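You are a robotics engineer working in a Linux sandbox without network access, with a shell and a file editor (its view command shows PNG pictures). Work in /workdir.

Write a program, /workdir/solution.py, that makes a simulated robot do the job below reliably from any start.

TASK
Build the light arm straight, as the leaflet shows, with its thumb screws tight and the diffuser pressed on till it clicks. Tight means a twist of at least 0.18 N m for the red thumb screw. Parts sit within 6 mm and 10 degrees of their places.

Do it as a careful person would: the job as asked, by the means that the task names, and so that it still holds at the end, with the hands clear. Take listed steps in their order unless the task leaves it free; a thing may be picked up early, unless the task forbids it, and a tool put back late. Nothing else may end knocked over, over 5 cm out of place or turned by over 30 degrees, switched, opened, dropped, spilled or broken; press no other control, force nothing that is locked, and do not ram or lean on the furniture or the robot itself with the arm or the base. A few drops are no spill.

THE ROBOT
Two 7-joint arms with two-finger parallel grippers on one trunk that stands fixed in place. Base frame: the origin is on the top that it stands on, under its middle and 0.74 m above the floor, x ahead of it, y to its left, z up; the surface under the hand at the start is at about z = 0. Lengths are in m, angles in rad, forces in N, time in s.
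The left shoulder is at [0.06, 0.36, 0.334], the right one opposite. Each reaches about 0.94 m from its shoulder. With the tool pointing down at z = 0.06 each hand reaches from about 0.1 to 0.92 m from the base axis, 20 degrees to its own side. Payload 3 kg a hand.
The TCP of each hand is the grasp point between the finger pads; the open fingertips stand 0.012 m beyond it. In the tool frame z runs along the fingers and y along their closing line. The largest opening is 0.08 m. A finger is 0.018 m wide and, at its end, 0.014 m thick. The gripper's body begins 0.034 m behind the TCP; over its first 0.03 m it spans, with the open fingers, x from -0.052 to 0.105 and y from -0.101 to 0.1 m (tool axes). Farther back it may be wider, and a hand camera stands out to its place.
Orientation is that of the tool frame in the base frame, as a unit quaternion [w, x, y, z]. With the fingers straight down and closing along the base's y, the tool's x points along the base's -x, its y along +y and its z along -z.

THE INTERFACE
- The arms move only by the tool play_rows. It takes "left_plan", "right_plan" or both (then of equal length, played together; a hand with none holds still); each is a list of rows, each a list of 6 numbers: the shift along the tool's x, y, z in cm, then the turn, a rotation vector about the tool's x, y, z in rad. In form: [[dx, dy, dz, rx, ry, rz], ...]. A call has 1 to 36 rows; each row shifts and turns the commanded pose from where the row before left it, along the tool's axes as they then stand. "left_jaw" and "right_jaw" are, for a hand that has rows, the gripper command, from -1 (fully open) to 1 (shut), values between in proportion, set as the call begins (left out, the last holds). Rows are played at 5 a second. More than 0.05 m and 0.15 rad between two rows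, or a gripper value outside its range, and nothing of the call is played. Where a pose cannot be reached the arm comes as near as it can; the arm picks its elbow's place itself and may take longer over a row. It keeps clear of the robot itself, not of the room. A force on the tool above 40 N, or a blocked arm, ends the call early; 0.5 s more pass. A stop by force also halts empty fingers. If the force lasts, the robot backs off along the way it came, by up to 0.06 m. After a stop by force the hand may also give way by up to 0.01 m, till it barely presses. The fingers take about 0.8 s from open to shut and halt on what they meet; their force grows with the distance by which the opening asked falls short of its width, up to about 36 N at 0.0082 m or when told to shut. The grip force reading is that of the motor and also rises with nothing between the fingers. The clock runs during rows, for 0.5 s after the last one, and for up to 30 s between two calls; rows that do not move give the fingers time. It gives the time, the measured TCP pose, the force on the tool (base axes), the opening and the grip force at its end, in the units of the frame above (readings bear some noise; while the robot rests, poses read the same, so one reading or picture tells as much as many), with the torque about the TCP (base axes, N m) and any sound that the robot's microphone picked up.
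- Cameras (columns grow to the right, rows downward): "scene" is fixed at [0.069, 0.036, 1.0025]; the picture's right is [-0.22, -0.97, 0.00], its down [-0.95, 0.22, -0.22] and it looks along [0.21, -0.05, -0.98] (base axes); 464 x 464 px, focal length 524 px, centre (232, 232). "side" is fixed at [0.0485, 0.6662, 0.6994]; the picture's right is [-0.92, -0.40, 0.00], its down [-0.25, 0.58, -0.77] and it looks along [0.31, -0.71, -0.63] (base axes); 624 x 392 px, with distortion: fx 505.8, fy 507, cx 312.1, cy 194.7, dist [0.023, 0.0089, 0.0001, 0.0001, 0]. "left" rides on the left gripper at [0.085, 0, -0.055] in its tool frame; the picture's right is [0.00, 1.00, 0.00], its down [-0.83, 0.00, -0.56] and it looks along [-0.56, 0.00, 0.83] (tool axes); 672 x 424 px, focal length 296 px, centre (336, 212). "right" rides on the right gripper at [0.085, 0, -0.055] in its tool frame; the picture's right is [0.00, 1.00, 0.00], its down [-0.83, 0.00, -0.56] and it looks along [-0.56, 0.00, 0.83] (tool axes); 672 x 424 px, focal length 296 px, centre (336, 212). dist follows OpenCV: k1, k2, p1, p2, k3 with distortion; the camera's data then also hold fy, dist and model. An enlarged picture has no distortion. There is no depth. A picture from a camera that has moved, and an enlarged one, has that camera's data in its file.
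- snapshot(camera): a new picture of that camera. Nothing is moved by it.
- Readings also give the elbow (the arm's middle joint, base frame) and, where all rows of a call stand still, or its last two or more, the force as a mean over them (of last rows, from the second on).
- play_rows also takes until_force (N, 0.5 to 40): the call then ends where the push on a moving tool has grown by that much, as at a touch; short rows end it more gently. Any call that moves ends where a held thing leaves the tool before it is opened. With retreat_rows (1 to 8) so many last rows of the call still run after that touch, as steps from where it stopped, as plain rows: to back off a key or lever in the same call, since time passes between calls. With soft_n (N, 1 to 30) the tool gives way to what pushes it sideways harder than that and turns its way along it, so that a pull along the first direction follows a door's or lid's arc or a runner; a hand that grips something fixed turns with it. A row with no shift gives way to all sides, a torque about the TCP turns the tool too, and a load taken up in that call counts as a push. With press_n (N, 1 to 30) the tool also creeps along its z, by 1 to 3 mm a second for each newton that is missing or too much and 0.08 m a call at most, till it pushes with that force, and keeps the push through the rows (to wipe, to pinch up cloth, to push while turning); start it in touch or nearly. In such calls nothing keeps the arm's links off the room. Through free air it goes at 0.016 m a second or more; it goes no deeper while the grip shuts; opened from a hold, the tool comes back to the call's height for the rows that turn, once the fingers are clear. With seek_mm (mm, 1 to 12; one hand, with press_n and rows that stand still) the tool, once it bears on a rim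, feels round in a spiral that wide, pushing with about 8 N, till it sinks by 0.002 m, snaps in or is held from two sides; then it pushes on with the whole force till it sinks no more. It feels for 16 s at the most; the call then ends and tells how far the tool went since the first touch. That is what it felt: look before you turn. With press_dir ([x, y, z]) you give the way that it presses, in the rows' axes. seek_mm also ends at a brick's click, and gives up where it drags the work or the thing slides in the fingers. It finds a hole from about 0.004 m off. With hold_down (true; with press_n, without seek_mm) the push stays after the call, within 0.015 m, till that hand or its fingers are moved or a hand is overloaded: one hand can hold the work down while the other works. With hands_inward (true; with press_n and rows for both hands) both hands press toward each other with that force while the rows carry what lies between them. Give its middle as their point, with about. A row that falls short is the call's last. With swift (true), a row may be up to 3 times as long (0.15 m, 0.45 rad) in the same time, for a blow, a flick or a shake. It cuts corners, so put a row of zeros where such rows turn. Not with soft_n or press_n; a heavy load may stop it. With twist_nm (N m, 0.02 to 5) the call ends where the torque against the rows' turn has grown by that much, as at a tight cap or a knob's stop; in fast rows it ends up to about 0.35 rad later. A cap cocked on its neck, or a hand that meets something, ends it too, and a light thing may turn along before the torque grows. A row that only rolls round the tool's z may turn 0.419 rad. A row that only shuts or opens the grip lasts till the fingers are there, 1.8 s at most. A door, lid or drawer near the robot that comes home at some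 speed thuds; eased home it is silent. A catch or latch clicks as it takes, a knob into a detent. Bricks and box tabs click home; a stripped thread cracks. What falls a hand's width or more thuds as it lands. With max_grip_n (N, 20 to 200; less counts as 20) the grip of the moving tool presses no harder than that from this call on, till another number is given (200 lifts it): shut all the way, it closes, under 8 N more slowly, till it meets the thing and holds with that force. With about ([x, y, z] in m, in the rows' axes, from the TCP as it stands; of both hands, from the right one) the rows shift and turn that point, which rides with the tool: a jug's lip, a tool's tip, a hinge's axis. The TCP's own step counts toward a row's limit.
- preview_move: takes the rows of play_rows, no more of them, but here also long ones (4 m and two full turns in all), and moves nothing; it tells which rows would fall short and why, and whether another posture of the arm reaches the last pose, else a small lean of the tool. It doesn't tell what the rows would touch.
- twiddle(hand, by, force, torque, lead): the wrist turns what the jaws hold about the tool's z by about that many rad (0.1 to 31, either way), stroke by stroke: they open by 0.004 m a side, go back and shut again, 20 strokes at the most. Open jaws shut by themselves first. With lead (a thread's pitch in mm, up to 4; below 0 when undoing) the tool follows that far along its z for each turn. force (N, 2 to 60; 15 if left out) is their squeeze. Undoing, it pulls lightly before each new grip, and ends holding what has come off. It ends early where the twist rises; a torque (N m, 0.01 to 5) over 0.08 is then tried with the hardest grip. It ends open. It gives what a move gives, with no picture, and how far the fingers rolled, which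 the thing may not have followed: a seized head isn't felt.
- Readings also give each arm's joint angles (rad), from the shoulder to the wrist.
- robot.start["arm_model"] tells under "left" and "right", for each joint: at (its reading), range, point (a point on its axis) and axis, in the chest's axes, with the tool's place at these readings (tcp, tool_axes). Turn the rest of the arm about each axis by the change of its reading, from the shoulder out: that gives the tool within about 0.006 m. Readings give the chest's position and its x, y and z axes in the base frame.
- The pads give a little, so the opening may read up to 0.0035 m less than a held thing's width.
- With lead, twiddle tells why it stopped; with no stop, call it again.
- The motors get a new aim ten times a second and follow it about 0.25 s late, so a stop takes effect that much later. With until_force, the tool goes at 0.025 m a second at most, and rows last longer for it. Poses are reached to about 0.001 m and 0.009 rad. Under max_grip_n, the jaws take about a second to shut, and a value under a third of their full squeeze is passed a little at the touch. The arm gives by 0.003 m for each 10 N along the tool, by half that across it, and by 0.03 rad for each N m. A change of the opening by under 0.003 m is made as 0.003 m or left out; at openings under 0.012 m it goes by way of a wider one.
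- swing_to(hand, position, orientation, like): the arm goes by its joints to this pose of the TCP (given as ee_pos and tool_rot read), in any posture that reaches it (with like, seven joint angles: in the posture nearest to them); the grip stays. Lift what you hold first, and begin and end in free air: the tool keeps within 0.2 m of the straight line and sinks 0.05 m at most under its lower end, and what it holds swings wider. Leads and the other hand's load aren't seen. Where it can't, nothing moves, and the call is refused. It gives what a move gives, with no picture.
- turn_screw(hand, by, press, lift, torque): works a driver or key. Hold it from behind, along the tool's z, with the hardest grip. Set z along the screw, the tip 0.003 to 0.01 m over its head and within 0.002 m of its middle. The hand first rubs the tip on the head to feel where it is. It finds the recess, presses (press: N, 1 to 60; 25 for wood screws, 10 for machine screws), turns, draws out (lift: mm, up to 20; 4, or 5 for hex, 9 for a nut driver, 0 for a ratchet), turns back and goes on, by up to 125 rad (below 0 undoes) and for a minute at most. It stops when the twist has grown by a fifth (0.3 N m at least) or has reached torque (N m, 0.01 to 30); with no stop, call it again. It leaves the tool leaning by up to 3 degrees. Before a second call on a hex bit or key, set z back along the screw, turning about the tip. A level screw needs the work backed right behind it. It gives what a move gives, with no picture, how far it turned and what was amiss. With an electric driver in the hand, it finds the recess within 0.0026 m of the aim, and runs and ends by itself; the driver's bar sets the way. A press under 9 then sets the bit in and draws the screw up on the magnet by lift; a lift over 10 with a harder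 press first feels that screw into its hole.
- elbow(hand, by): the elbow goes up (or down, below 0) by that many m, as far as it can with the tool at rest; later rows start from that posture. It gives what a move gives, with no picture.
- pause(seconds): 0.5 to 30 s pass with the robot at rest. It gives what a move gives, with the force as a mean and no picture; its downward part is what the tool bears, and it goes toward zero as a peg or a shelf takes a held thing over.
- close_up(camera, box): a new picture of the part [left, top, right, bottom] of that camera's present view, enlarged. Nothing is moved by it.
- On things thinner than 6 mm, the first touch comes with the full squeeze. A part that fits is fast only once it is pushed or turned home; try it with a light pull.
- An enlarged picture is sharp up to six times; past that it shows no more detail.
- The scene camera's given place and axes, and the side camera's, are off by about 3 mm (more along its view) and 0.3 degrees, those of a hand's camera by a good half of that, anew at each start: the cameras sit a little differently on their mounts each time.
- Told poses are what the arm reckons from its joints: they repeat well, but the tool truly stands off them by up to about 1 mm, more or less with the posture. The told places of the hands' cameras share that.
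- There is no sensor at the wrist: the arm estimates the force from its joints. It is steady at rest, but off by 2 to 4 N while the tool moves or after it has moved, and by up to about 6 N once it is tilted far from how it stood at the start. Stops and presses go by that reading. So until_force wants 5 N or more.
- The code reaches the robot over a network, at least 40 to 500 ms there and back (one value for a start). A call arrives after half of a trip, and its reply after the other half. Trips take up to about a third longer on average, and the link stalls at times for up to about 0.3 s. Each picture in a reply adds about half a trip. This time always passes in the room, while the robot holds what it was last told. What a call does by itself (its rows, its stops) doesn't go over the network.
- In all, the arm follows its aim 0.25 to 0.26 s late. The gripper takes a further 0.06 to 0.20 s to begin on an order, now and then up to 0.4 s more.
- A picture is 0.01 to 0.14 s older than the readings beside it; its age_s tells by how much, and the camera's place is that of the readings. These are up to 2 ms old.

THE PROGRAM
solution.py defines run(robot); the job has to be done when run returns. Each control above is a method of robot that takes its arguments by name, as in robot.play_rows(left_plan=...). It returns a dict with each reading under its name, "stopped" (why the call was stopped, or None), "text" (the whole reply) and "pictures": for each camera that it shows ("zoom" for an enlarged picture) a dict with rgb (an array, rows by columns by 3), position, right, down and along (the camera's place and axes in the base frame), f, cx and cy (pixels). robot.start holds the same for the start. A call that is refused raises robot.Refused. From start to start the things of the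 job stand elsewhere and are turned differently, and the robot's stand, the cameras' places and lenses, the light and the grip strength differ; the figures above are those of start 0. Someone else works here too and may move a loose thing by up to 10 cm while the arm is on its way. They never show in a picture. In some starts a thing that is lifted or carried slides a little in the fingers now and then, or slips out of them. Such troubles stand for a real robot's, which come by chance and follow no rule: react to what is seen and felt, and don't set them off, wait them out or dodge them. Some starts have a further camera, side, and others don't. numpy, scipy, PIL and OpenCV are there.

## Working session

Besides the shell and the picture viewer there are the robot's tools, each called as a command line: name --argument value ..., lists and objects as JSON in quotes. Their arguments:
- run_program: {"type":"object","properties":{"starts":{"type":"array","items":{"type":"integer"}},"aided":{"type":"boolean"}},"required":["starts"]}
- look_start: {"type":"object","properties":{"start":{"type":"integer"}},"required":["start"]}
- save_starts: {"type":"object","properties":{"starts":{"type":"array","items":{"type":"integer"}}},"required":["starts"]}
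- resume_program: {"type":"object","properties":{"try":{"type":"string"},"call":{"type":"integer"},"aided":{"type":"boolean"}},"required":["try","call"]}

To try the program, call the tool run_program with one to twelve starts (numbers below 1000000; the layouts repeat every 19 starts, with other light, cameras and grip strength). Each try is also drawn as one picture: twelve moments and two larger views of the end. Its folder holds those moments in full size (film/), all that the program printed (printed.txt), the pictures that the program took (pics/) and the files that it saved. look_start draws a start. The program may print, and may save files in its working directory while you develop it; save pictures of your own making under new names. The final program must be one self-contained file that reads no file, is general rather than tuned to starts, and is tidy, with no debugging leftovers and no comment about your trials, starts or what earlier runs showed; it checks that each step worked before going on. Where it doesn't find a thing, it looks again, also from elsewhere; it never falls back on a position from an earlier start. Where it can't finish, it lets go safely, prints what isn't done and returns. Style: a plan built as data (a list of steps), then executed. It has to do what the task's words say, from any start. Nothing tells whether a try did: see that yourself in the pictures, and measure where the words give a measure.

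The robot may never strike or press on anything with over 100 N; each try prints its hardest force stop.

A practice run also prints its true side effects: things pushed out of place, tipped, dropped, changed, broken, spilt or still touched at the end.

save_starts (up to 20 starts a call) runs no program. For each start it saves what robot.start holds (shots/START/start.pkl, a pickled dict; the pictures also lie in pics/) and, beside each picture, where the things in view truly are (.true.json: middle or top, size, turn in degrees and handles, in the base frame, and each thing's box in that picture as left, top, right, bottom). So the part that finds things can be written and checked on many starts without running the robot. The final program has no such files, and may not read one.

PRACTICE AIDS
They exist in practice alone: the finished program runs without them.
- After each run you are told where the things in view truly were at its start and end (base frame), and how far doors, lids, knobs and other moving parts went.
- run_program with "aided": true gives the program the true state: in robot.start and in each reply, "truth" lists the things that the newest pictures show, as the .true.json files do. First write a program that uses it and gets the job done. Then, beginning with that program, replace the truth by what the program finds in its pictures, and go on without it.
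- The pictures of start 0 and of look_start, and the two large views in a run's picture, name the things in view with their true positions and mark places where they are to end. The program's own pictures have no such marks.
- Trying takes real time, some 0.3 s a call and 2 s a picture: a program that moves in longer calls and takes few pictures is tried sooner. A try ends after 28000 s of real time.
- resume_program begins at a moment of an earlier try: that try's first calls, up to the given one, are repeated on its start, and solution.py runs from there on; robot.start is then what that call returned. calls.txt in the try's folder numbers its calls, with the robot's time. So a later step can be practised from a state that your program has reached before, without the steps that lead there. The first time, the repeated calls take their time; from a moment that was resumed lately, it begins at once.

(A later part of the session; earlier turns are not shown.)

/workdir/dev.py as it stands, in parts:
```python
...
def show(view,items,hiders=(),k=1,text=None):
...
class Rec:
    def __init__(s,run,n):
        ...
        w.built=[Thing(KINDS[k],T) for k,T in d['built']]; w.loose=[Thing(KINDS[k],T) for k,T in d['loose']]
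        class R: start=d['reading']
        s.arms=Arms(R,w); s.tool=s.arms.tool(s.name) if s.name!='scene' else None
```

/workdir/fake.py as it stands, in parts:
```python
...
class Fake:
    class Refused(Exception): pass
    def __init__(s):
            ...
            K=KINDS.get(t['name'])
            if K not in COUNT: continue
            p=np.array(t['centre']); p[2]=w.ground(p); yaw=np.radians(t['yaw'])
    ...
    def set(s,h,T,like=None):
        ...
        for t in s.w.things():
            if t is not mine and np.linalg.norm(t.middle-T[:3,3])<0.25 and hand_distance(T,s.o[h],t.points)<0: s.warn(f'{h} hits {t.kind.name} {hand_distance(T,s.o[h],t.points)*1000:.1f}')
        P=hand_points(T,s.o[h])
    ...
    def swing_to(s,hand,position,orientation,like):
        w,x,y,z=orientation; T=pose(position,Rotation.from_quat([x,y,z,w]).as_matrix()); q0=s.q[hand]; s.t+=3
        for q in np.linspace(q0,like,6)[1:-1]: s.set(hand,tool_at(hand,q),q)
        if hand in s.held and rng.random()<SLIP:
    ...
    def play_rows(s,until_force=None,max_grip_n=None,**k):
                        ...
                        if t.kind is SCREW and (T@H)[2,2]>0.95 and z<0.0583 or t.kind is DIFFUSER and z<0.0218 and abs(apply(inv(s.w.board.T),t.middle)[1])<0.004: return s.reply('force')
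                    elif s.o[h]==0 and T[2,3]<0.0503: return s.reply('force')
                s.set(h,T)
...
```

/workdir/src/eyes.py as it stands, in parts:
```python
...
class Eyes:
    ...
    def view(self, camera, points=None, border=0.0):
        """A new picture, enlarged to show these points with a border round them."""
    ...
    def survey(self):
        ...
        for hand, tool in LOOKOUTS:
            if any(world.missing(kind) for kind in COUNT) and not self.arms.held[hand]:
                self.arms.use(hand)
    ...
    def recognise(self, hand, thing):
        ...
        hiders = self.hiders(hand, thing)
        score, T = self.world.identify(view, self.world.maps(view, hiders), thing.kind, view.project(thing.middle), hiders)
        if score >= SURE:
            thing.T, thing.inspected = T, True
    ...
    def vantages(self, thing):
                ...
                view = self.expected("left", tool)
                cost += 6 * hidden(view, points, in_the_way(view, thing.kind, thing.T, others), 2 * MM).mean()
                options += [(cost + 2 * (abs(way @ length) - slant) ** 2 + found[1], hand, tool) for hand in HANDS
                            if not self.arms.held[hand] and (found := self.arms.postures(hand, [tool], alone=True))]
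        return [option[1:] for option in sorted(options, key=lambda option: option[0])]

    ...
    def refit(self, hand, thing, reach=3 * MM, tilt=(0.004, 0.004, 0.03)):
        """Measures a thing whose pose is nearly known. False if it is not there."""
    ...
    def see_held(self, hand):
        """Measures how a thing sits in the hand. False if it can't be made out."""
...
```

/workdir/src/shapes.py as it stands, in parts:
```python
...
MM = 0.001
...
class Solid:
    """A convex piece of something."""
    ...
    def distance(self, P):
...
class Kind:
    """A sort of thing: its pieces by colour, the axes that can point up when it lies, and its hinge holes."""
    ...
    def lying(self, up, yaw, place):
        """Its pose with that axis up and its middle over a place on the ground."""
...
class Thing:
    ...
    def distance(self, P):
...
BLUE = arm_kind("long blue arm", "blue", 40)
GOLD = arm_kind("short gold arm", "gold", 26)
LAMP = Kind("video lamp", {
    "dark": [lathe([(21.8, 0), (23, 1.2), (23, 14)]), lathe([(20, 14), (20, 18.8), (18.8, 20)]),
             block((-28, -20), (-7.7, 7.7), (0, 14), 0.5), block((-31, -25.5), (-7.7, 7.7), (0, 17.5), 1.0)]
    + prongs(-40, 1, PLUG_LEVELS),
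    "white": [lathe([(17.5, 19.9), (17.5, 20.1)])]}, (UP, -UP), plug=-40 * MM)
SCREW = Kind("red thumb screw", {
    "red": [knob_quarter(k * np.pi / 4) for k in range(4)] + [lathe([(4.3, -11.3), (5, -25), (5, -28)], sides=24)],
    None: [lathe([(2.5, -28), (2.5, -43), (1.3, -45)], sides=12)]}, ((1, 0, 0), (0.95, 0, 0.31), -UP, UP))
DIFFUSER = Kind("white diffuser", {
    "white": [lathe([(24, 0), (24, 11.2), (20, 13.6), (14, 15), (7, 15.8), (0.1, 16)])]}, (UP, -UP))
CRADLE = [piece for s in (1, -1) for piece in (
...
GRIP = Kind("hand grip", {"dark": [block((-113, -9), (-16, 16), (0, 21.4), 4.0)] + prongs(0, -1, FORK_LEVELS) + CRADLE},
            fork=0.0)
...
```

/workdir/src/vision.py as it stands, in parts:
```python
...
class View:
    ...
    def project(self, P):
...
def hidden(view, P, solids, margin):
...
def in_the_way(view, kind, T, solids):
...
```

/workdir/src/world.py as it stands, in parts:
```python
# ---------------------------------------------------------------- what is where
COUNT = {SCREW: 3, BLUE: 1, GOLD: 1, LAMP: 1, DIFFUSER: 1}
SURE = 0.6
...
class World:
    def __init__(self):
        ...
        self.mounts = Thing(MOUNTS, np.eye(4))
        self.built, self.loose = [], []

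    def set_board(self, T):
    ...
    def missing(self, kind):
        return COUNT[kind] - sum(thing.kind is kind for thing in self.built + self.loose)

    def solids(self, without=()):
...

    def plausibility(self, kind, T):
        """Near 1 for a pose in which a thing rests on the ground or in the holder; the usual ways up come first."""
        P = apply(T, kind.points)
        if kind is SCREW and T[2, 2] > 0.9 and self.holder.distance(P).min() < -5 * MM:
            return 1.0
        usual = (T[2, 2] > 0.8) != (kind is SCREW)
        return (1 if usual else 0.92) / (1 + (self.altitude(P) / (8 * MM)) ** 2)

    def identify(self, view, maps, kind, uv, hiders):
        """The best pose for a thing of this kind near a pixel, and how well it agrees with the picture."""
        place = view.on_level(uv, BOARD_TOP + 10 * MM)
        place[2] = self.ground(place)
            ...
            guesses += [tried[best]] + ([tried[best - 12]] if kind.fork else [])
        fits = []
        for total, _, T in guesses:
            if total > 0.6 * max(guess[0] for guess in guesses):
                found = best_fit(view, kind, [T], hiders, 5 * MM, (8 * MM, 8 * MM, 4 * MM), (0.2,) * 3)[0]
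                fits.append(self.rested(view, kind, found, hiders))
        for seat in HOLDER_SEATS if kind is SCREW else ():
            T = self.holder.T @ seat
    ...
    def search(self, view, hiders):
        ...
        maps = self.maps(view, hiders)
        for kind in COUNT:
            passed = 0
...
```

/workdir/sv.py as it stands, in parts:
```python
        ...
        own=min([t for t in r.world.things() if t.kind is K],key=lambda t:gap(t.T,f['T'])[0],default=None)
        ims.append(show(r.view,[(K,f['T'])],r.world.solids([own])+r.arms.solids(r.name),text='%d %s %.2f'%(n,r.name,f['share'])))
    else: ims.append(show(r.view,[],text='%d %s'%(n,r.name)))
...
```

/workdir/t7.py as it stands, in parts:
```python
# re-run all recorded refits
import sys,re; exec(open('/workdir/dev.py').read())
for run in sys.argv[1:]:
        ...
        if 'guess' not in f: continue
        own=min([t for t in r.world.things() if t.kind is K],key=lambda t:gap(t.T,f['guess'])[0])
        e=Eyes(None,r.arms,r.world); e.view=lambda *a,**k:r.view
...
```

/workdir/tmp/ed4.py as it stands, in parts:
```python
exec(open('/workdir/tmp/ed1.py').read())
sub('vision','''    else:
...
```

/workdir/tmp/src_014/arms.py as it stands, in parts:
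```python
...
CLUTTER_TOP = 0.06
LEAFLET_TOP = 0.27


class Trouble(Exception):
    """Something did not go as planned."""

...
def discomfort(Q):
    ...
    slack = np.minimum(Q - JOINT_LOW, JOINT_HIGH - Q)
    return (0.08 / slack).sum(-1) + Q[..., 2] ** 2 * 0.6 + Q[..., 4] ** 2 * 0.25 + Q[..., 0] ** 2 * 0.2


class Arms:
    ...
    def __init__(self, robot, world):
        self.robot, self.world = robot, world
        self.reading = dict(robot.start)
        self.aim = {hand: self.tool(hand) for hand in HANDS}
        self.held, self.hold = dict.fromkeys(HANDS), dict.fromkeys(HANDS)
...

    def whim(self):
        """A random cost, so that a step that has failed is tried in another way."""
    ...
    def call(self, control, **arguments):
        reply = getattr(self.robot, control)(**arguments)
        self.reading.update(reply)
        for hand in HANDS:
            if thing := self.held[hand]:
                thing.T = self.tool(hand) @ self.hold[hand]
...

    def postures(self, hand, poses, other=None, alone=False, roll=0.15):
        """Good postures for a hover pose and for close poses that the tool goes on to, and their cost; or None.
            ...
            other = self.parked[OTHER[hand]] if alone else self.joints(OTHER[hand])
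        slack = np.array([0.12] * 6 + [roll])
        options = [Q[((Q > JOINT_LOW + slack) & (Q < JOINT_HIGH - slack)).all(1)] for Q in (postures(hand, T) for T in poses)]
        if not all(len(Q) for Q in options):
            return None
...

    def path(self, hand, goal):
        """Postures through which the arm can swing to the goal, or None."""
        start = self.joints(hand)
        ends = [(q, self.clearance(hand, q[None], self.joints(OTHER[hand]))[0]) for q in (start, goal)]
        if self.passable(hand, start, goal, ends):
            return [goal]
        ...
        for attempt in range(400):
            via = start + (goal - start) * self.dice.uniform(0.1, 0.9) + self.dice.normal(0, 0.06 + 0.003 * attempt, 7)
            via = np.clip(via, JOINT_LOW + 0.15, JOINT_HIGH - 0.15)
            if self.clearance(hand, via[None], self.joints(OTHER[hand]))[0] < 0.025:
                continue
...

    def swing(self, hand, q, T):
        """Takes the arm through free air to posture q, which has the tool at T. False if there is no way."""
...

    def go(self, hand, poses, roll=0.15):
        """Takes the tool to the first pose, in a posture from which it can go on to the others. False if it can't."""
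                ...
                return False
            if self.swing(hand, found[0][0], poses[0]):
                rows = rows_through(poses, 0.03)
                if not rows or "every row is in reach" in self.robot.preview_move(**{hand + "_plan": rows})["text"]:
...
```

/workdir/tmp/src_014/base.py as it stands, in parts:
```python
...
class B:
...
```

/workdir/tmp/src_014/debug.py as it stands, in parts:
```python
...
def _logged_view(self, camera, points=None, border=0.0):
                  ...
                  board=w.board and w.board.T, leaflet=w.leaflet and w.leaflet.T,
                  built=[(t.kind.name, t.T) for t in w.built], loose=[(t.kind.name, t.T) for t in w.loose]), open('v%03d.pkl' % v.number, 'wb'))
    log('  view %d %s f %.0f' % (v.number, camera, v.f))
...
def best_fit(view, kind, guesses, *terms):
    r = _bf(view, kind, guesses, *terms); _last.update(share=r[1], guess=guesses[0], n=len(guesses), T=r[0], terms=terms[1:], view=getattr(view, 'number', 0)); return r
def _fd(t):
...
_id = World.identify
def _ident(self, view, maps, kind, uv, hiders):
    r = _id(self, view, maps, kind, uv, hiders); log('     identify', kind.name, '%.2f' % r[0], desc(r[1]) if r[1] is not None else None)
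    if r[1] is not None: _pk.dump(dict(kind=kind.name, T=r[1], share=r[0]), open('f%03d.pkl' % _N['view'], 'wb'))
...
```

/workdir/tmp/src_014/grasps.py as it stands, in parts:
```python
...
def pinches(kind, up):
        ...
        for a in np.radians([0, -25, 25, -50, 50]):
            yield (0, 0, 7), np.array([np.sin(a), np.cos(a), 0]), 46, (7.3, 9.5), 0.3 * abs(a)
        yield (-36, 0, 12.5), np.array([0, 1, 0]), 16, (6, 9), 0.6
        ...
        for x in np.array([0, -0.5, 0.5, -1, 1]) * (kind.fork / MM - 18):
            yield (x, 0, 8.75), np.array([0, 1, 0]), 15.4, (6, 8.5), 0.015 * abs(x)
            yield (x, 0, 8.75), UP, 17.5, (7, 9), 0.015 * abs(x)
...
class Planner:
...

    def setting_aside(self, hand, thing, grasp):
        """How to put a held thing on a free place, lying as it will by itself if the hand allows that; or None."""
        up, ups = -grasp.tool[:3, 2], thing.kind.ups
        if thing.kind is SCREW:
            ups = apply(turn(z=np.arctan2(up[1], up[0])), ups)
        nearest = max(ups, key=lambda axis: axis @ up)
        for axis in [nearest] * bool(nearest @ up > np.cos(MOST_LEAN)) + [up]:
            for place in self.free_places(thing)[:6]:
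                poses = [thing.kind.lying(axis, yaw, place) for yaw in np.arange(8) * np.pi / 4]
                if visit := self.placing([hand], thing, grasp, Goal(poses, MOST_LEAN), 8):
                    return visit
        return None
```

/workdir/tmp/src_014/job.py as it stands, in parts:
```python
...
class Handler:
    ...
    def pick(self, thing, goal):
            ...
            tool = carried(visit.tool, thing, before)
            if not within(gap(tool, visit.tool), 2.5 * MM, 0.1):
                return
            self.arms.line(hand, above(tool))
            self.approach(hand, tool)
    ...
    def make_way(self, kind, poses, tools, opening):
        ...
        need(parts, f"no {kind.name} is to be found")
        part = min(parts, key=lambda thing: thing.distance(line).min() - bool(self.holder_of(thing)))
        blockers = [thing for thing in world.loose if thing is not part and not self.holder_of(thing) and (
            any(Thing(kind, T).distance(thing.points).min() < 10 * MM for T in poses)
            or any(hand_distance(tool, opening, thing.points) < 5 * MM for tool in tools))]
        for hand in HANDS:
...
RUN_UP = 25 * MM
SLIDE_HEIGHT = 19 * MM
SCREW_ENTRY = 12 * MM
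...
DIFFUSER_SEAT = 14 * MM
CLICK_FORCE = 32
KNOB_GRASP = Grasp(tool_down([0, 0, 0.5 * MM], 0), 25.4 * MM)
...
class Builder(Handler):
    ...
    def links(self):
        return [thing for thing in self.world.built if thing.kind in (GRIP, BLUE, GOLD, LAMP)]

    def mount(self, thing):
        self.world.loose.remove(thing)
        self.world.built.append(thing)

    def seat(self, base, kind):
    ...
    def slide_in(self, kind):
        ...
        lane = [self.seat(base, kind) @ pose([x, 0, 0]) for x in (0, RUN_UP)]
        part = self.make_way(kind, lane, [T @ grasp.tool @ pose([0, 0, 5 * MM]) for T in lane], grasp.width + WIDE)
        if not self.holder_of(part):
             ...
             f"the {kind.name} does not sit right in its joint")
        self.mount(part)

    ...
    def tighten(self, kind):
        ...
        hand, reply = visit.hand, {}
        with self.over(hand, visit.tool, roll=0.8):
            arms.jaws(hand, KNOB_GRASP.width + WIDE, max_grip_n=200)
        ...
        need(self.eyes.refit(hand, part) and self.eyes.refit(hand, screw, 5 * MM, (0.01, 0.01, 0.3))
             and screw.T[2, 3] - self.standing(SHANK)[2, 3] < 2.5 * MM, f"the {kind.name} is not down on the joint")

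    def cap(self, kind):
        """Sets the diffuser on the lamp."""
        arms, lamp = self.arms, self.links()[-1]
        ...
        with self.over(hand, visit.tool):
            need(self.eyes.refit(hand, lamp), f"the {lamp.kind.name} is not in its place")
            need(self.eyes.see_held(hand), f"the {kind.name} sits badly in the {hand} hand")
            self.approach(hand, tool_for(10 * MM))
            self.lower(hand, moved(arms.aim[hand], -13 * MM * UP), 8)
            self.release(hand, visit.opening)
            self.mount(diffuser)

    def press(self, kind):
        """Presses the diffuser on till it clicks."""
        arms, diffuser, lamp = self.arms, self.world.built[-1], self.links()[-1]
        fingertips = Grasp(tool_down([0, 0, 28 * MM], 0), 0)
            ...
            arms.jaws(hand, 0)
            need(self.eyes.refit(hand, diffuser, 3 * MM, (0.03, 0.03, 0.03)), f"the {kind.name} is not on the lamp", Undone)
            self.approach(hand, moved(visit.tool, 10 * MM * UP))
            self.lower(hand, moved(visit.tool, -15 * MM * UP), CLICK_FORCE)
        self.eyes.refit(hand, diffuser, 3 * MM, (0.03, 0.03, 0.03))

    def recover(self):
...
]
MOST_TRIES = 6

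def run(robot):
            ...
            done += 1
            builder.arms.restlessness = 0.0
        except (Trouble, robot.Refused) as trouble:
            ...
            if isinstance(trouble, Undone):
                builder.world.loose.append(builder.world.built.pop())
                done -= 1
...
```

```bash
cd /workdir && cat > tmp/ed5.py <<'E'
exec(open('/workdir/tmp/ed1.py').read())
sub('shapes','[(24, 0), (24, 11.2), (20, 13.6), (14, 15), (7, 15.8), (0.1, 16)]','[(24, 0), (24, 10.3), (22.6, 12.3), (21, 13.8), (14, 15.5), (0.1, 16.3)], sides=48')
# ---- world
sub('world','COUNT = {SCREW: 3, BLUE: 1, GOLD: 1, LAMP: 1, DIFFUSER: 1}','PARTS = {SCREW: 3, BLUE: 1, GOLD: 1, LAMP: 1, DIFFUSER: 1}')
sub('world','''        self.built, self.loose = [], []
''','''        self.built, self.loose, self.wanted = [], [], dict(PARTS)
''')
sub('world','''        return COUNT[kind] - sum(thing.kind is kind for thing in self.built + self.loose)
''','''        return self.wanted[kind] - sum(thing.kind is kind for thing in self.loose)

    def mount(self, thing):
        self.loose.remove(thing)
        self.built.append(thing)
        self.wanted[thing.kind] -= 1

    def unmount(self):
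        self.loose.append(self.built.pop())
        self.wanted[self.loose[-1].kind] += 1

    def weld(self):
        """From now on the last link and its tight screw count as one thing."""
        link, screw = self.built[-2:]
        knob = [Solid(apply(inv(link.T) @ screw.T, piece.corners)) for piece in SCREW.layers["red"]]
        kind = Kind(link.kind.name, {"red": knob, **link.kind.layers}, plug=link.kind.plug, fork=link.kind.fork)
        self.built[-2:] = [Thing(kind, link.T)]
''')
sub('world','for kind in COUNT:','for kind in PARTS:')
sub('eyes','for kind in COUNT)','for kind in PARTS)')
sub('world','''    def plausibility(self, kind, T):
        """Near 1 for a pose in which a thing rests on the ground or in the holder; the usual ways up come first."""
        P = apply(T, kind.points)
        if kind is SCREW and T[2, 2] > 0.9 and self.holder.distance(P).min() < -5 * MM:
            return 1.0
        usual = (T[2, 2] > 0.8) != (kind is SCREW)
        return (1 if usual else 0.92) / (1 + (self.altitude(P) / (8 * MM)) ** 2)

    def identify(self, view, maps, kind, uv, hiders):
        """The best pose for a thing of this kind near a pixel, and how well it agrees with the picture."""
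''','''    def propped(self, P):
        """Whether a thing with these points lies off the ground, on the holder or on what has been built."""
        return self.altitude(P) > 4 * MM and any(thing.distance(P).min() < 2 * MM for thing in [self.holder] + self.built)

    def plausibility(self, kind, T):
        """Near 1 for a pose in which a thing rests on the ground or in the holder; the usual ways up come first."""
        P = apply(T, kind.points)
        if kind is SCREW and T[2, 2] > 0.9 and self.holder.distance(P).min() < -5 * MM:
            return 1.0
        usual = 1.0 if (T[2, 2] > 0.8) != (kind is SCREW) else 0.92
        return usual * (0.85 if self.propped(P) else 1 / (1 + (self.altitude(P) / (8 * MM)) ** 2))

    def identify(self, view, maps, kind, uv, hiders, known=()):
        """The best pose for a thing of this kind near a pixel, and how well it agrees with the picture."""
''')
sub('world','''        fits = []
        for total, _, T in guesses:
            if total > 0.6 * max(guess[0] for guess in guesses):
                found = best_fit(view, kind, [T], hiders, 5 * MM, (8 * MM, 8 * MM, 4 * MM), (0.2,) * 3)[0]
                fits.append(self.rested(view, kind, found, hiders))
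''','''        fits, most = [], max(total for total, _, _ in guesses)
        for T in [T for total, _, T in guesses if total > 0.6 * most] + list(known):
            T, share = best_fit(view, kind, [T], hiders, 5 * MM, (8 * MM, 8 * MM, 4 * MM), (0.2,) * 3)
            fits += [self.rested(view, kind, T, hiders)] + [(T, share)] * self.propped(apply(T, kind.points))
''')
sub('world','return self.altitude(P) > 4 * MM and any(thing.distance(P).min() < 2 * MM for thing in [self.holder] + self.built)',
 'return any(thing.distance(P).min() < 2 * MM for thing in [self.holder] + self.built) and bool(self.altitude(P) > 4 * MM)')
sub('eyes','''        score, T = self.world.identify(view, self.world.maps(view, hiders), thing.kind, view.project(thing.middle), hiders)
''','''        maps = self.world.maps(view, hiders)
        score, T = self.world.identify(view, maps, thing.kind, view.project(thing.middle), hiders, [thing.T])
''')
sub('eyes','''                cost += 6 * hidden(view, points, in_the_way(view, thing.kind, thing.T, others), 2 * MM).mean()
                options += [(cost + 2 * (abs(way @ length) - slant) ** 2 + found[1], hand, tool) for hand in HANDS
''','''                cost += 6 * hidden(view, points, in_the_way(view, thing.kind, thing.T, others), 2 * MM).mean()
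                cost += 2 * (abs(way @ length) - slant) ** 2 + self.arms.whim()
                options += [(cost + found[1], hand, tool) for hand in HANDS
''')
# ---- arms
sub('arms','''LEAFLET_TOP = 0.27
''','''LEAFLET_TOP = 0.27
# Postures are kept within these bounds: clear of the joints' ends, with the elbow up and the wrist not flipped.
EASY_LOW = np.array([-2.7, -1.6, -1.35, 0.25, -1.7, -0.15, -3.5])
EASY_HIGH = np.array([2.7, 1.6, 1.35, 2.92, 1.7, 3.0, 1.93])
''')
sub('arms','''    return (0.08 / slack).sum(-1) + Q[..., 2] ** 2 * 0.6 + Q[..., 4] ** 2 * 0.25 + Q[..., 0] ** 2 * 0.2
''','''    return (0.08 / slack).sum(-1) + Q ** 2 @ [0.2, 0, 0.6, 0, 0.25, 0, 0] + 2 * np.maximum(0.2 - Q[..., 5], 0)
''')
sub('arms','roll=0.15','roll=0.0',2)
sub('job','roll=0.15','roll=0.0')
sub('job','roll=0.8','roll=0.65')
sub('arms','''        slack = np.array([0.12] * 6 + [roll])
        options = [Q[((Q > JOINT_LOW + slack) & (Q < JOINT_HIGH - slack)).all(1)] for Q in (postures(hand, T) for T in poses)]
''','''        slack = roll * np.eye(7)[6]
        options = [Q[((Q > EASY_LOW + slack) & (Q < EASY_HIGH - slack)).all(1)] for Q in (postures(hand, T) for T in poses)]
''')
sub('arms','''    def path(self, hand, goal):
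        """Postures through which the arm can swing to the goal, or None."""''','''    def path(self, hand, goal, detour):
        """Postures through which the arm can swing to the goal, about a detour off the direct way; or None."""''')
sub('arms','if self.passable(hand, start, goal, ends):','if not detour and self.passable(hand, start, goal, ends):')
sub('arms','''            via = start + (goal - start) * self.dice.uniform(0.1, 0.9) + self.dice.normal(0, 0.06 + 0.003 * attempt, 7)
            via = np.clip(via, JOINT_LOW + 0.15, JOINT_HIGH - 0.15)
''','''            via = start + (goal - start) * self.dice.uniform(0.2, 0.8)
            via = np.clip(via + self.dice.normal(0, 0.06 + detour + 0.003 * attempt, 7), EASY_LOW, EASY_HIGH)
            via[5] = max(via[5], 0.2)
''')
a=open('/workdir/src/arms.py').read(); i=a.index('    def swing(self, hand, q, T):'); j=a.index('    def go(self, hand, poses')
a=a[:i]+'''    def swing_once(self, hand, q, T):
        """Has the robot swing the arm to posture q, which has the tool at T. False if it refuses."""
        x, y, z, w = Rotation.from_matrix(T[:3, :3]).as_quat().tolist()
        try:
            reply = self.call("swing_to", hand=hand, position=T[:3, 3].tolist(), orientation=[w, x, y, z], like=q.tolist())
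        except self.robot.Refused:
            return False
        self.aim[hand] = self.tool(hand) if reply["stopped"] else T
        if reply["stopped"]:
            raise Trouble(f"the {hand} arm was stopped: {reply['stopped']}")
        return True

    def swing(self, hand, q, T):
        """Takes the arm through free air to posture q, which has the tool at T. False if there is no way."""
        for detour in (0, 0.05, 0.25):
            way = self.path(hand, q, detour)
            if way is None:
                return False
            if all(self.swing_once(hand, via, tool_at(hand, via)) for via in way[:-1]) and self.swing_once(hand, q, T):
                return True
        return False

'''+a[j:]
open('/workdir/src/arms.py','w').write(a)
sub('arms','''            if self.swing(hand, found[0][0], poses[0]):
''','''            first = found[0][0], poses[0]
            if self.swing(hand, *first) or self.swing(hand, self.parked[hand], PARKED[hand]) and self.swing(hand, *first):
''')
sub('arms','''    def whim(self):''','''    def start_afresh(self):
        self.restlessness, self.refused = 0.0, {hand: [] for hand in HANDS}

    def whim(self):''')
# ---- grasps
sub('grasps','46, (7.3, 9.5), 0.3','46, (7.3, 9.5, 13.3), 0.3')
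sub('grasps','15.4, (6, 8.5), 0.015','15.4, (6, 8.5, 11.5), 0.015')
a=open('/workdir/src/grasps.py').read(); i=a.index('    def setting_aside(')
a=a[:i]+'''    def setting_aside(self, hand, thing, grasp):
        """How to put a held thing on a free place, lying as nearly as it will by itself as the hand allows; or None."""
        up, ups = -grasp.tool[:3, 2], thing.kind.ups
        if thing.kind is SCREW:
            side = up + 0.1 * grasp.tool[:3, 0]
            ups = apply(turn(z=np.arctan2(side[1], side[0])), ups[:3])
        nearest = max(ups, key=lambda axis: axis @ up)
        lean = np.arccos(min(1, nearest @ up))
        for angle in min(lean, MOST_LEAN - 0.02), min(lean, MOST_LEAN) / 2, 0:
            axis = rot(unit(np.cross(up, nearest)) * angle) @ up
            goals = [Goal([thing.kind.lying(axis, yaw, place) for yaw in np.arange(8) * np.pi / 4], MOST_LEAN)
                     for place in self.free_places(thing)[:6]]
            found = [(visit.cost + 0.2 * rank, visit) for rank, goal in enumerate(goals)
                     if (visit := self.placing([hand], thing, grasp, goal, 8))]
            if found:
                return min(found, key=lambda pair: pair[0])[1]
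        return None
'''
open('/workdir/src/grasps.py','w').write(a)
# ---- job
sub('job','''            if not within(gap(tool, visit.tool), 2.5 * MM, 0.1):
                return
''','''            if not within(gap(tool, visit.tool), 8 * MM, 0.2) or min(self.planner.room(tool, visit.opening, [thing])) < 0.3 * MM:
                return
''')
sub('job','thing.distance(line).min() - bool(self.holder_of(thing)))','thing.distance(line).min() + 0.1 * self.arms.whim() - bool(self.holder_of(thing)))')
sub('job','thing.points) < 5 * MM for tool in tools','thing.points) < 2.5 * MM for tool in tools')
sub('job','SLIDE_HEIGHT = 19 * MM','SLIDE_HEIGHT = 20.5 * MM')
sub('job','[T @ grasp.tool @ pose([0, 0, 5 * MM]) for T in lane]','[T @ grasp.tool for T in lane]')
sub('job','''if thing.kind in (GRIP, BLUE, GOLD, LAMP)]

    def mount(self, thing):
        self.world.loose.remove(thing)
        self.world.built.append(thing)
''','''if thing.kind not in (SCREW, DIFFUSER)]
''')
sub('job','self.mount(','self.world.mount(',3)
sub('job','''f"the {kind.name} is not down on the joint")
''','''f"the {kind.name} is not down on the joint")
        screw.T = frame(self.standing(SHANK)[:3, 3], UP, screw.T[:3, 0])
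        self.world.weld()
''')
sub('job','''            need(self.eyes.refit(hand, lamp), f"the {lamp.kind.name} is not in its place")
            need(self.eyes.see_held(hand), f"the {kind.name} sits badly in the {hand} hand")
            self.approach(hand, tool_for(10 * MM))
            self.lower(hand, moved(arms.aim[hand], -13 * MM * UP), 8)
            self.release(hand, visit.opening)
            self.world.mount(diffuser)
''','''            need(self.eyes.refit(hand, lamp), f"the {lamp.kind.name} is not in its place")
            need(self.eyes.see_held(hand), f"the {kind.name} sits badly in the {hand} hand")
            for aside in (0, 1.5 * MM, -1.5 * MM):
                self.approach(hand, tool_for(10 * MM) @ pose([aside, 0, 0]), 0.45 * MM)
                if self.lower(hand, moved(arms.aim[hand], -13 * MM * UP), 8) < 6.5 * MM:
                    self.release(hand, visit.opening)
                    return self.world.mount(diffuser)
                arms.line(hand, tool_for(15 * MM))
            raise Trouble(f"the {kind.name} does not go over the lamp's rim")
''')
sub('job','''            need(self.eyes.refit(hand, diffuser, 3 * MM, (0.03, 0.03, 0.03)), f"the {kind.name} is not on the lamp", Undone)
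            self.approach(hand, moved(visit.tool, 10 * MM * UP))
            self.lower(hand, moved(visit.tool, -15 * MM * UP), CLICK_FORCE)
        self.eyes.refit(hand, diffuser, 3 * MM, (0.03, 0.03, 0.03))
''','''            need(self.eyes.refit(hand, diffuser, 3 * MM, (0.05, 0.05, 0.03)), f"the {kind.name} is not on the lamp", Undone)
            tool, before = pose(apply(diffuser.T, fingertips.tool[:3, 3]), visit.tool[:3, :3]), diffuser.T
            for force in CLICK_FORCES:
                self.approach(hand, moved(tool, 8 * MM * UP))
                self.lower(hand, moved(tool, -17 * MM * UP), force)
                if clicked := "snap" in arms.heard or "click" in arms.heard:
                    break
        seated = self.eyes.refit(hand, diffuser, 3 * MM, (0.05, 0.05, 0.03)) and diffuser.T[2, 2] > 0.998
        sunk = seated and before[2, 3] - diffuser.T[2, 3] > 0.8 * MM
        need(clicked or sunk, f"the {kind.name} does not click on", Undone)
''')
sub('job','CLICK_FORCE = 32','CLICK_FORCES = (32, 38)')
sub('arms','''        self.reading.update(reply)
''','''        self.reading.update(reply)
        self.heard = " ".join(line for line in reply["text"].splitlines() if line.startswith("heard"))
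''')
sub('arms','''        self.reading = dict(robot.start)
''','''        self.reading, self.heard = dict(robot.start), ""
''')
sub('job','builder.arms.restlessness = 0.0','builder.arms.start_afresh()')
sub('job','builder.world.loose.append(builder.world.built.pop())','builder.world.unmount()')
sub('job','MOST_TRIES = 6','MOST_TRIES = 8')
# ---- tools
sub('debug','built=[(t.kind.name, t.T) for t in w.built]','built=[(t.kind.name, t.T) for t in w.built], knobs=[[p.corners for p in t.kind.layers.get("red", ())] if t.kind is not SCREW else [] for t in w.built]')
sub('debug','''def _ident(self, view, maps, kind, uv, hiders):
    r = _id(self, view, maps, kind, uv, hiders)''','''def _ident(self, view, maps, kind, *a):
    r = _id(self, view, maps, kind, *a)''')
sub('debug','''_last.update(share=r[1], guess=guesses[0], n=len(guesses), T=r[0], terms=terms[1:], view=getattr(view, 'number', 0)); return r''','''first = _last.get('view') != getattr(view, 'number', 0)
    if first or r[1] > _last['share']: _last.update(share=r[1], guess=guesses[0] if first else _last['guess'], n=len(guesses), T=r[0], terms=terms[1:], view=getattr(view, 'number', 0))
    return r''')
E
python3 tmp/ed5.py && python3 - <<'E'
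import re
p='/workdir/dev.py'; s=open(p).read()
s=s.replace("        class R: start=d['reading']","        for t,k in zip(w.built,d.get('knobs',())):\n            if k: t.kind=Kind(t.kind.name,{'red':[Solid(c) for c in k],**t.kind.layers},plug=t.kind.plug,fork=t.kind.fork)\n        class R: start=d['reading']")
open(p,'w').write(s)
p='/workdir/sv.py'; s=open(p).read()
s=s.replace("if t.kind is K]","if t.kind.name==K.name]").replace("ims.append(show(r.view,[(K,f['T'])]","K=own.kind if own else K\n        ims.append(show(r.view,[(K,f['T'])]")
open(p,'w').write(s)
p='/workdir/t7.py'; s=open(p).read()
s=s.replace("if t.kind is K]","if t.kind.name==K.name]"); open(p,'w').write(s)
p='/workdir/fake.py'; s=open(p).read()
s=s.replace("not in COUNT","not in PARTS").replace("elif s.o[h]==0 and T[2,3]<0.0503: return s.reply('force')","elif s.o[h]==0 and T[2,3]<0.0503: return dict(s.reply('force'),text='heard: snap')")
s=s.replace("q0=s.q[hand]; s.t+=3","q0=s.q[hand]; s.t+=3\n        if rng.random()<float(os.environ.get('REF',0.03)): raise s.Refused('no way')")
open(p,'w').write(s)
E
grep -h "heard" runs/01[1-4]*/log.txt | sort | uniq -c; cat > fk.sh <<'E'
#!/bin/bash
# usage: fk.sh layouts...
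cd /workdir; printf "%s\n" "$@" | OMP_NUM_THREADS=1 xargs -P2 -I{} sh -c 'python3 fake.py {} > tmp/fk{}.out 2>&1'
for l in "$@"; do echo "== $l: $(grep -c ^Done tmp/fk$l.out) done; $(grep ^layout tmp/fk$l.out); aside $(grep -c ^ASIDE tmp/fk$l/log.txt) meet $(grep -c ^MEETING tmp/fk$l/log.txt)"; grep -v "^Done\|^layout\|^   [a-z]" tmp/fk$l.out | cut -c1-170 | uniq -c | head -${H:-8}; done
E
chmod +x fk.sh; time ./fk.sh 8 15 16 0 1 2
```

```text
      2          >> heard: snap
== 8: 12 done; layout 8 sim 950 s, cpu 50 s, 103 views; aside 1 meet 2
      1 !!! FAKE right hits red thumb screw -0.7 t=362
      1 !!! FAKE right hits red thumb screw -1.6 t=362
      1 !!! FAKE left hits white diffuser -0.1 t=945
== 15: 12 done; layout 15 sim 971 s, cpu 48 s, 107 views; aside 2 meet 2
      1 !!! FAKE left hits white diffuser -0.1 t=960
== 16: 12 done; layout 16 sim 1053 s, cpu 58 s, 115 views; aside 3 meet 4
      1 !!! FAKE right hits white diffuser -0.1 t=1048
== 0: 12 done; layout 0 sim 947 s, cpu 44 s, 107 views; aside 1 meet 3
      1 !!! FAKE left hits white diffuser -0.1 t=942
== 1: 12 done; layout 1 sim 957 s, cpu 48 s, 111 views; aside 2 meet 3
      1 !!! FAKE left hits white diffuser -0.1 t=952
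== 2: 12 done; layout 2 sim 980 s, cpu 49 s, 111 views; aside 2 meet 3
      1 !!! FAKE right hits white diffuser -0.1 t=975
real	2m38.062s
user	4m53.693s
sys	0m2.208s
```

```bash
cd /workdir; grep -n -E "^ +3[3-7][0-9]\.[0-9] |PICKING|ASIDE|FETCHED|=====" tmp/fk8/log.txt | grep -v pause | awk -F: '$1>150 && $1<330' | cut -c1-230 | head -40
```

```text
183:FETCHED right tool [365.7  -5.1  59.8] z [-0.09 -0.15 -0.98] y [ 0.87 -0.5   0.  ] lean 10 open 40 cost 0.39 | grasp [-1.4 -0.   1. ] z [ 0.17  0.   -0.98] w 26.4 [9.9s cpu]
207:===== Done: stand the first thumb screw in its joint
221:   331.5 play_rows right {'right_plan': 6} -> [365.   -6.5 115. ] F[0, 0, 0] w 0.0385 gf 0  (0.0s)
228:===== Done: tighten the first thumb screw
230:   335.5 swing_to right {} -> [ 420. -380.  330.] F[0, 0, 0] w 0.0385 gf 0 q[-0.04 -0.58 -0.02  2.64 -0.01  1.09 -0.05] (0.0s)
244:   339.5 swing_to left {} -> [180. -85. 120.] F[0, 0, 0] w 0.0240 gf 0 q[ 0.55  0.2   0.72  2.52 -0.29  0.48 -3.2 ] (0.0s)
249:PICKING short gold arm goal: right tool [178.8 -45.1  14.8] z [ 0.17 -0.   -0.98] y [-0. -1.  0.] lean 10 open 29 cost 1.12 | grasp [-1.   0.  14.7] z [ 0.17  0.   -0.98] w 15.4 [0.7s cpu]
250:   343.0 swing_to left {} -> [420. 390. 330.] F[0, 0, 0] w 0.0240 gf 0 q[-0.07 -0.58 -0.01  2.64 -0.01  1.09 -0.08] (0.0s)
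251:   346.0 swing_to right {} -> [178.8 -45.  115. ] F[0, 0, 0] w 0.0385 gf 0 q[ 1.61 -0.13 -0.46  2.92 -0.7   0.34 -1.34] (0.0s)
252:   346.7 play_rows right {'right_plan': 1, 'right_jaw': 0.2649999999999999} -> [178.8 -45.  115. ] F[0, 0, 0] w 0.0294 gf 0  (0.0s)
256:   347.9 play_rows right {'right_plan': 1} -> [178.9 -45.  115. ] F[0, 0, 0] w 0.0294 gf 0  (0.0s)
257:   349.4 play_rows right {'right_plan': 5, 'until_force': 10} -> [178.9 -45.   14.8] F[0, 0, 0] w 0.0294 gf 0  (0.0s)
258:   350.1 play_rows right {'right_plan': 1, 'right_jaw': 1.0, 'max_grip_n': 200} -> [178.9 -45.   14.8] F[0, 0, 0] w 0.0154 gf 0  (0.0s)
259:   352.4 play_rows right {'right_plan': 9} -> [178.9 -45.  115. ] F[0, 0, 0] w 0.0154 gf 0  (0.0s)
263:FETCHED right tool [ 364.9 -136.4   22.7] z [-0.   -0.17 -0.98] y [-1. -0.  0.] lean 10 open 30 cost 0.87 | grasp [-1.1  0.  14.7] z [ 0.17 -0.   -0.98] w 15.9 [0.9s cpu]
264:   355.9 swing_to right {} -> [ 365.  -136.4  115. ] F[0, 0, 0] w 0.0154 gf 0 q[ 0.89  0.01 -0.23  2.72 -0.27  0.54 -0.68] (0.0s)
268:   357.1 play_rows right {'right_plan': 1} -> [ 365.  -136.4  115. ] F[0, 0, 0] w 0.0154 gf 0  (0.0s)
269:===== !!! FAKE right hits red thumb screw -0.7 t=362
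270:===== !!! FAKE right hits red thumb screw -1.6 t=362
271:   362.4 play_rows right {'right_plan': 24, 'until_force': 8} -> [ 364.9 -136.4   21.9] F[0, 0, 0] w 0.0154 gf 0  (0.3s)
272:   363.1 play_rows right {'right_plan': 1, 'right_jaw': 0.25234873426314675} -> [ 364.9 -136.4   21.9] F[0, 0, 0] w 0.0299 gf 0  (0.0s)
273:   365.2 play_rows right {'right_plan': 8} -> [ 365.  -136.4  115. ] F[0, 0, 0] w 0.0299 gf 0  (0.0s)
274:   368.2 swing_to right {} -> [ 420. -380.  330.] F[0, 0, 0] w 0.0299 gf 0 q[-0.04 -0.58 -0.02  2.64 -0.01  1.09 -0.05] (0.0s)
275:   371.2 swing_to left {} -> [ 364.9 -137.5  115. ] F[0, 0, 0] w 0.0240 gf 0 q[ 0.79  0.44  0.23  2.09 -0.17  0.62 -0.44] (0.0s)
276:   371.9 play_rows left {'left_plan': 1, 'left_jaw': 0.2649999999999999} -> [ 364.9 -137.5  115. ] F[0, 0, 0] w 0.0294 gf 0  (0.0s)
283:   373.6 play_rows left {'left_plan': 1} -> [ 365.  -137.5  115. ] F[0, 0, 0] w 0.0294 gf 0  (0.0s)
284:   374.9 play_rows left {'left_plan': 4, 'until_force': 10} -> [ 365.  -137.5   28.5] F[0, 0, 0] w 0.0294 gf 0  (0.1s)
285:   375.6 play_rows left {'left_plan': 1, 'left_jaw': 1.0, 'max_grip_n': 200} -> [ 365.  -137.5   28.5] F[0, 0, 0] w 0.0154 gf 0  (0.0s)
292:   377.3 play_rows left {'left_plan': 1, 'until_force': 15} -> [ 365.  -137.5   28.5] F[0, 0, 0] w 0.0154 gf 0  (0.0s)
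293:   379.6 play_rows left {'left_plan': 9, 'until_force': 15} -> [ 365.  -112.5   28.5] F[0, 0, 0] w 0.0154 gf 0  (0.2s)
304:===== Done: slide the short gold arm into the blue one
324:PICKING red thumb screw goal: left tool [ 433.  -151.4   58.1] z [-0. -0. -1.] y [ 0.99 -0.17  0.  ] lean 0 open 39 cost 0.25 | grasp [0. 0. 1.] z [ 0.  0. -1.] w 25.4 [0.2s cpu]
```

```bash
cd /workdir && sed -i "s/hand_distance(T,s.o\[h\],t.points)<0:/hand_distance(T,s.o[h],t.points)<-0.0003:/" fake.py && time ./fk.sh 3 4 5 6 7 9 10 11 12 13 14 17 18
```

```text
Still running in the background as job /tmp/bash_jobs.1000/a8d915719f28 (pid 4961).
```

```bash
cd /workdir && grep -n -E "identify red" tmp/fk8/log.txt | head -14 | cut -c1-150
```

```text
24:     identify red thumb screw 0.95 [ 432.87 -150.02   58.45] yaw -92.78 up [-0.012 -0.016  1.   ]
25:     identify red thumb screw 0.98 [418.02   5.13  23.64] yaw -34.06 up [ 0.944 -0.08   0.32 ]
30:     identify red thumb screw 0.95 [ 435.   -150.83   53.03] yaw 0.35 up [ 0.005 -0.037  0.999]
31:     identify red thumb screw 0.97 [ 382.4  -307.46   20.85] yaw -2.65 up [ 0.996 -0.086  0.003]
129:     identify red thumb screw 0.95 [ 432.87 -150.02   58.45] yaw -92.78 up [-0.012 -0.016  1.   ]
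130:     identify red thumb screw 0.98 [418.02   5.13  23.64] yaw -34.06 up [ 0.944 -0.08   0.32 ]
134:     identify red thumb screw 0.95 [ 435.   -150.83   53.03] yaw 0.35 up [ 0.005 -0.037  0.999]
135:     identify red thumb screw 0.97 [ 382.4  -307.46   20.85] yaw -2.65 up [ 0.996 -0.086  0.003]
144:     identify red thumb screw 0.99 [418.02   5.1   23.77] yaw -49.10 up [0.951 0.001 0.31 ]
233:     identify red thumb screw 0.95 [ 432.87 -150.02   58.45] yaw -92.78 up [-0.012 -0.016  1.   ]
237:     identify red thumb screw 0.95 [ 435.   -150.83   53.03] yaw 0.35 up [ 0.005 -0.037  0.999]
238:     identify red thumb screw 0.97 [ 382.4  -307.46   20.85] yaw -2.65 up [ 0.996 -0.086  0.003]
309:     identify red thumb screw 0.95 [ 432.87 -150.02   58.45] yaw -92.78 up [-0.012 -0.016  1.   ]
312:     identify red thumb screw 0.95 [ 435.   -150.83   53.03] yaw 0.35 up [ 0.005 -0.037  0.999]
```

```bash
cd /workdir; cat /tmp/bash_jobs.1000/a8d915719f28/rc; cat /tmp/bash_jobs.1000/a8d915719f28/stdout; ps aux | grep fake.py | grep -v grep | head; for l in 3 4 5 6 7 9 10 11 12 13 14 17 18; do echo "$l $(ls -la tmp/fk$l.out | awk '{print $8}') $(grep -c ^Done tmp/fk$l.out)"; done
```

```text
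0
== 3: 12 done; layout 3 sim 972 s, cpu 55 s, 112 views; aside 2 meet 3
== 4: 12 done; layout 4 sim 991 s, cpu 58 s, 111 views; aside 2 meet 3
== 5: 12 done; layout 5 sim 934 s, cpu 51 s, 107 views; aside 1 meet 3
== 6: 12 done; layout 6 sim 960 s, cpu 55 s, 112 views; aside 2 meet 3
== 7: 12 done; layout 7 sim 990 s, cpu 52 s, 107 views; aside 1 meet 4
== 9: 12 done; layout 9 sim 950 s, cpu 49 s, 107 views; aside 1 meet 3
== 10: 5 done; layout 10 sim 1609 s, cpu 286 s, 249 views; aside 46 meet 46
      1 Trying to stand the first thumb screw in its joint: no grip is found that brings the red thumb screw to its place
      8 Trying to stand the second thumb screw in its joint: no grip is found that brings the red thumb screw to its place
      1 Not done: stand the second thumb screw in its joint
      1 Not done: tighten the second thumb screw
      1 Not done: slide the lamp into the gold arm
      1 Not done: stand the third thumb screw in its joint
      1 Not done: tighten the third thumb screw
      1 Not done: set the diffuser on the lamp
== 11: 12 done; layout 11 sim 1010 s, cpu 47 s, 111 views; aside 2 meet 3
== 12: 5 done; layout 12 sim 1914 s, cpu 380 s, 276 views; aside 52 meet 51
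      2 Trying to stand the first thumb screw in its joint: no grip is found that brings the red thumb screw to its place
      8 Trying to stand the second thumb screw in its joint: no grip is found that brings the red thumb screw to its place
      1 Not done: stand the second thumb screw in its joint
      1 Not done: tighten the second thumb screw
      1 Not done: slide the lamp into the gold arm
      1 Not done: stand the third thumb screw in its joint
      1 Not done: tighten the third thumb screw
      1 Not done: set the diffuser on the lamp
== 13: 12 done; layout 13 sim 1001 s, cpu 51 s, 115 views; aside 3 meet 3
== 14: 8 done; layout 14 sim 2695 s, cpu 472 s, 410 views; aside 76 meet 77
      7 Trying to stand the second thumb screw in its joint: no grip is found that brings the red thumb screw to its place
      8 Trying to stand the third thumb screw in its joint: no grip is found that brings the red thumb screw to its place
      1 Not done: stand the third thumb screw in its joint
      1 Not done: tighten the third thumb screw
      1 Not done: set the diffuser on the lamp
      1 Not done: press the diffuser on till it clicks
== 17: 12 done; layout 17 sim 985 s, cpu 45 s, 111 views; aside 2 meet 3
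== 18: 12 done; layout 18 sim 1030 s, cpu 36 s, 111 views; aside 2 meet 3
3 14:40 12
4 14:40 12
5 14:41 12
6 14:41 12
7 14:42 12
9 14:42 12
10 14:47 5
11 14:43 12
12 14:49 5
13 14:48 12
14 14:56 8
17 14:50 12
18 14:51 12
```

```bash
cd /workdir && grep -E "PICKING|ASIDE|MEETING|=====" tmp/fk10/log.txt | cut -c1-220 | sed -n 1,26p; cat t5.py
```

```text
===== Done: find the board and the hand grip
PICKING red thumb screw aside: right tool [364.2   1.   36.2] z [-0. -0. -1.] y [-0.42  0.91 -0.  ] lean 0 open 24 cost 0.29 | grasp [ -0.   0. -28.] z [ 0. -0.  1.] w 10.0 [0.2s cpu]
ASIDE right tool [254.9 -29.9  36.1] z [-0. -0. -1.] y [-0.87 -0.5   0.  ] lean 0 open 24 cost 0.41 | grasp [  0.1  -0.1 -28.1] z [-0. -0.  1.] w 10.3 [0.4s cpu]
PICKING long blue arm goal: right tool [135.  186.   14.8] z [ 0.  0. -1.] y [0.92 0.39 0.  ] lean 0 open 29 cost 0.72 | grasp [ 0.   0.  14.8] z [ 0.  0. -1.] w 15.4 [0.6s cpu]
===== Done: slide the long blue arm into the grip
PICKING red thumb screw goal: left tool [255.1 -29.8  36.3] z [-0. -0. -1.] y [ 0.83 -0.56  0.  ] lean 0 open 24 cost 0.33 | grasp [ -0.   0. -28.] z [ 0. -0.  1.] w 10.0 [1.7s cpu]
MEETING left 0 spread 180 [] [0.1s cpu]
ASIDE left tool [255.  -30.   36.1] z [-0. -0. -1.] y [ 0.98  0.18 -0.  ] lean 0 open 24 cost 0.33 | grasp [  0.    0.1 -28.1] z [-0.  0.  1.] w 10.4 [0.3s cpu]
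PICKING red thumb screw goal: left tool [255.2 -30.2  36.3] z [-0. -0. -1.] y [ 0.95 -0.31 -0.  ] lean 0 open 24 cost 0.33 | grasp [ -0.   0. -28.] z [ 0. -0.  1.] w 10.0 [1.5s cpu]
MEETING left 0 spread 180 [] [0.1s cpu]
ASIDE left tool [254.9 -30.   36.1] z [ 0. -0. -1.] y [ 0.95 -0.31  0.  ] lean 0 open 24 cost 0.33 | grasp [ -0.1  -0.  -28.1] z [-0.  0.  1.] w 10.4 [0.3s cpu]
PICKING red thumb screw goal: left tool [255.1 -30.3  36.2] z [ 0.  0. -1.] y [ 0.42 -0.91  0.  ] lean 0 open 24 cost 0.33 | grasp [  0.  -0. -28.] z [-0.  0.  1.] w 10.0 [1.2s cpu]
MEETING left 0 spread 180 [] [0.1s cpu]
ASIDE left tool [254.9 -30.1  36.1] z [ 0.  0. -1.] y [ 0.94 -0.34  0.  ] lean 0 open 24 cost 0.33 | grasp [ -0.1   0.  -28.1] z [ 0. -0.  1.] w 10.4 [0.3s cpu]
PICKING red thumb screw goal: left tool [255.1 -30.3  36.3] z [ 0.  0. -1.] y [ 0.89 -0.46  0.  ] lean 0 open 24 cost 0.33 | grasp [  0.  -0. -28.] z [-0.  0.  1.] w 10.0 [1.2s cpu]
MEETING left 0 spread 180 [] [0.1s cpu]
ASIDE left tool [255.  -30.1  36.1] z [-0.  0. -1.] y [ 0.89 -0.46 -0.  ] lean 0 open 24 cost 0.33 | grasp [  0.    0.1 -28.1] z [-0. -0.  1.] w 10.4 [0.3s cpu]
PICKING red thumb screw goal: left tool [255.1 -30.3  36.2] z [ 0.  0. -1.] y [ 1.   -0.01  0.  ] lean 0 open 24 cost 0.33 | grasp [  0.  -0. -28.] z [-0.  0.  1.] w 10.0 [0.9s cpu]
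MEETING left 0 spread 180 [] [0.1s cpu]
ASIDE left tool [254.9 -30.1  36.1] z [ 0.  0. -1.] y [ 0.7  -0.71 -0.  ] lean 0 open 24 cost 0.33 | grasp [  0.    0.1 -28.1] z [-0. -0.  1.] w 10.5 [0.3s cpu]
===== Trying to stand the first thumb screw in its joint: no grip is found that brings the red thumb screw to its place
PICKING red thumb screw goal: left tool [ 224.  -115.5   24.3] z [ 0.11 -0.08 -0.99] y [ 0.57  0.82 -0.  ] lean 8 open 24 cost 2.17 | grasp [  7.9  -0.  -22.6] z [-0.98  0.   -0.17] w 10.0 [4.5s cpu]
MEETING left 7 spread 90 [ 0.36 -0.3  -0.88] [0.1s cpu]
===== Done: stand the first thumb screw in its joint
===== Done: tighten the first thumb screw
PICKING short gold arm goal: right tool [300.   49.   22.8] z [ 0. -0. -1.] y [ 0.26  0.97 -0.  ] lean 0 open 29 cost 0.52 | grasp [ 0.   0.  14.8] z [ 0.  0. -1.] w 15.4 [0.3s cpu]
exec(open('dev.py').read())
import time
# lying screw: which neck grasps allow a handover?
for upv in SCREW.ups[:2]:
    t=Thing(SCREW,SCREW.lying(upv,0.3,np.array([0.3,0.2,0.0])))
    up=t.T[2,:3]
    print('up',up)
    gs=sorted(grasps(SCREW,up),key=lambda g:strain(g,t.T@g.tool))
    for g in gs[:60]:
        lean=np.arccos(np.clip(-g.tool[2,2],-1,1))
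        opts=[o for o in grasps(SCREW,-g.tool[:3,2],LEAST_SPREAD,np.pi) if -o.tool[2,2]>=np.cos(0.26) and abs(o.tool[:3,1]@g.tool[:3,1])>0.95]
        ok=[o for o in opts if hands_fit(g,o) and clears_itself(SCREW,o)]
        print(np.round(g.tool[:3,3]*1000,1),np.round(g.tool[:3,2],2),np.round(g.tool[:3,0],2),'w',g.width,'cost %.2f strain %.2f'%(g.cost,strain(g,t.T@g.tool)),'lean %.2f'%lean,'clear',clears_itself(SCREW,g),len(opts),len(ok))
```

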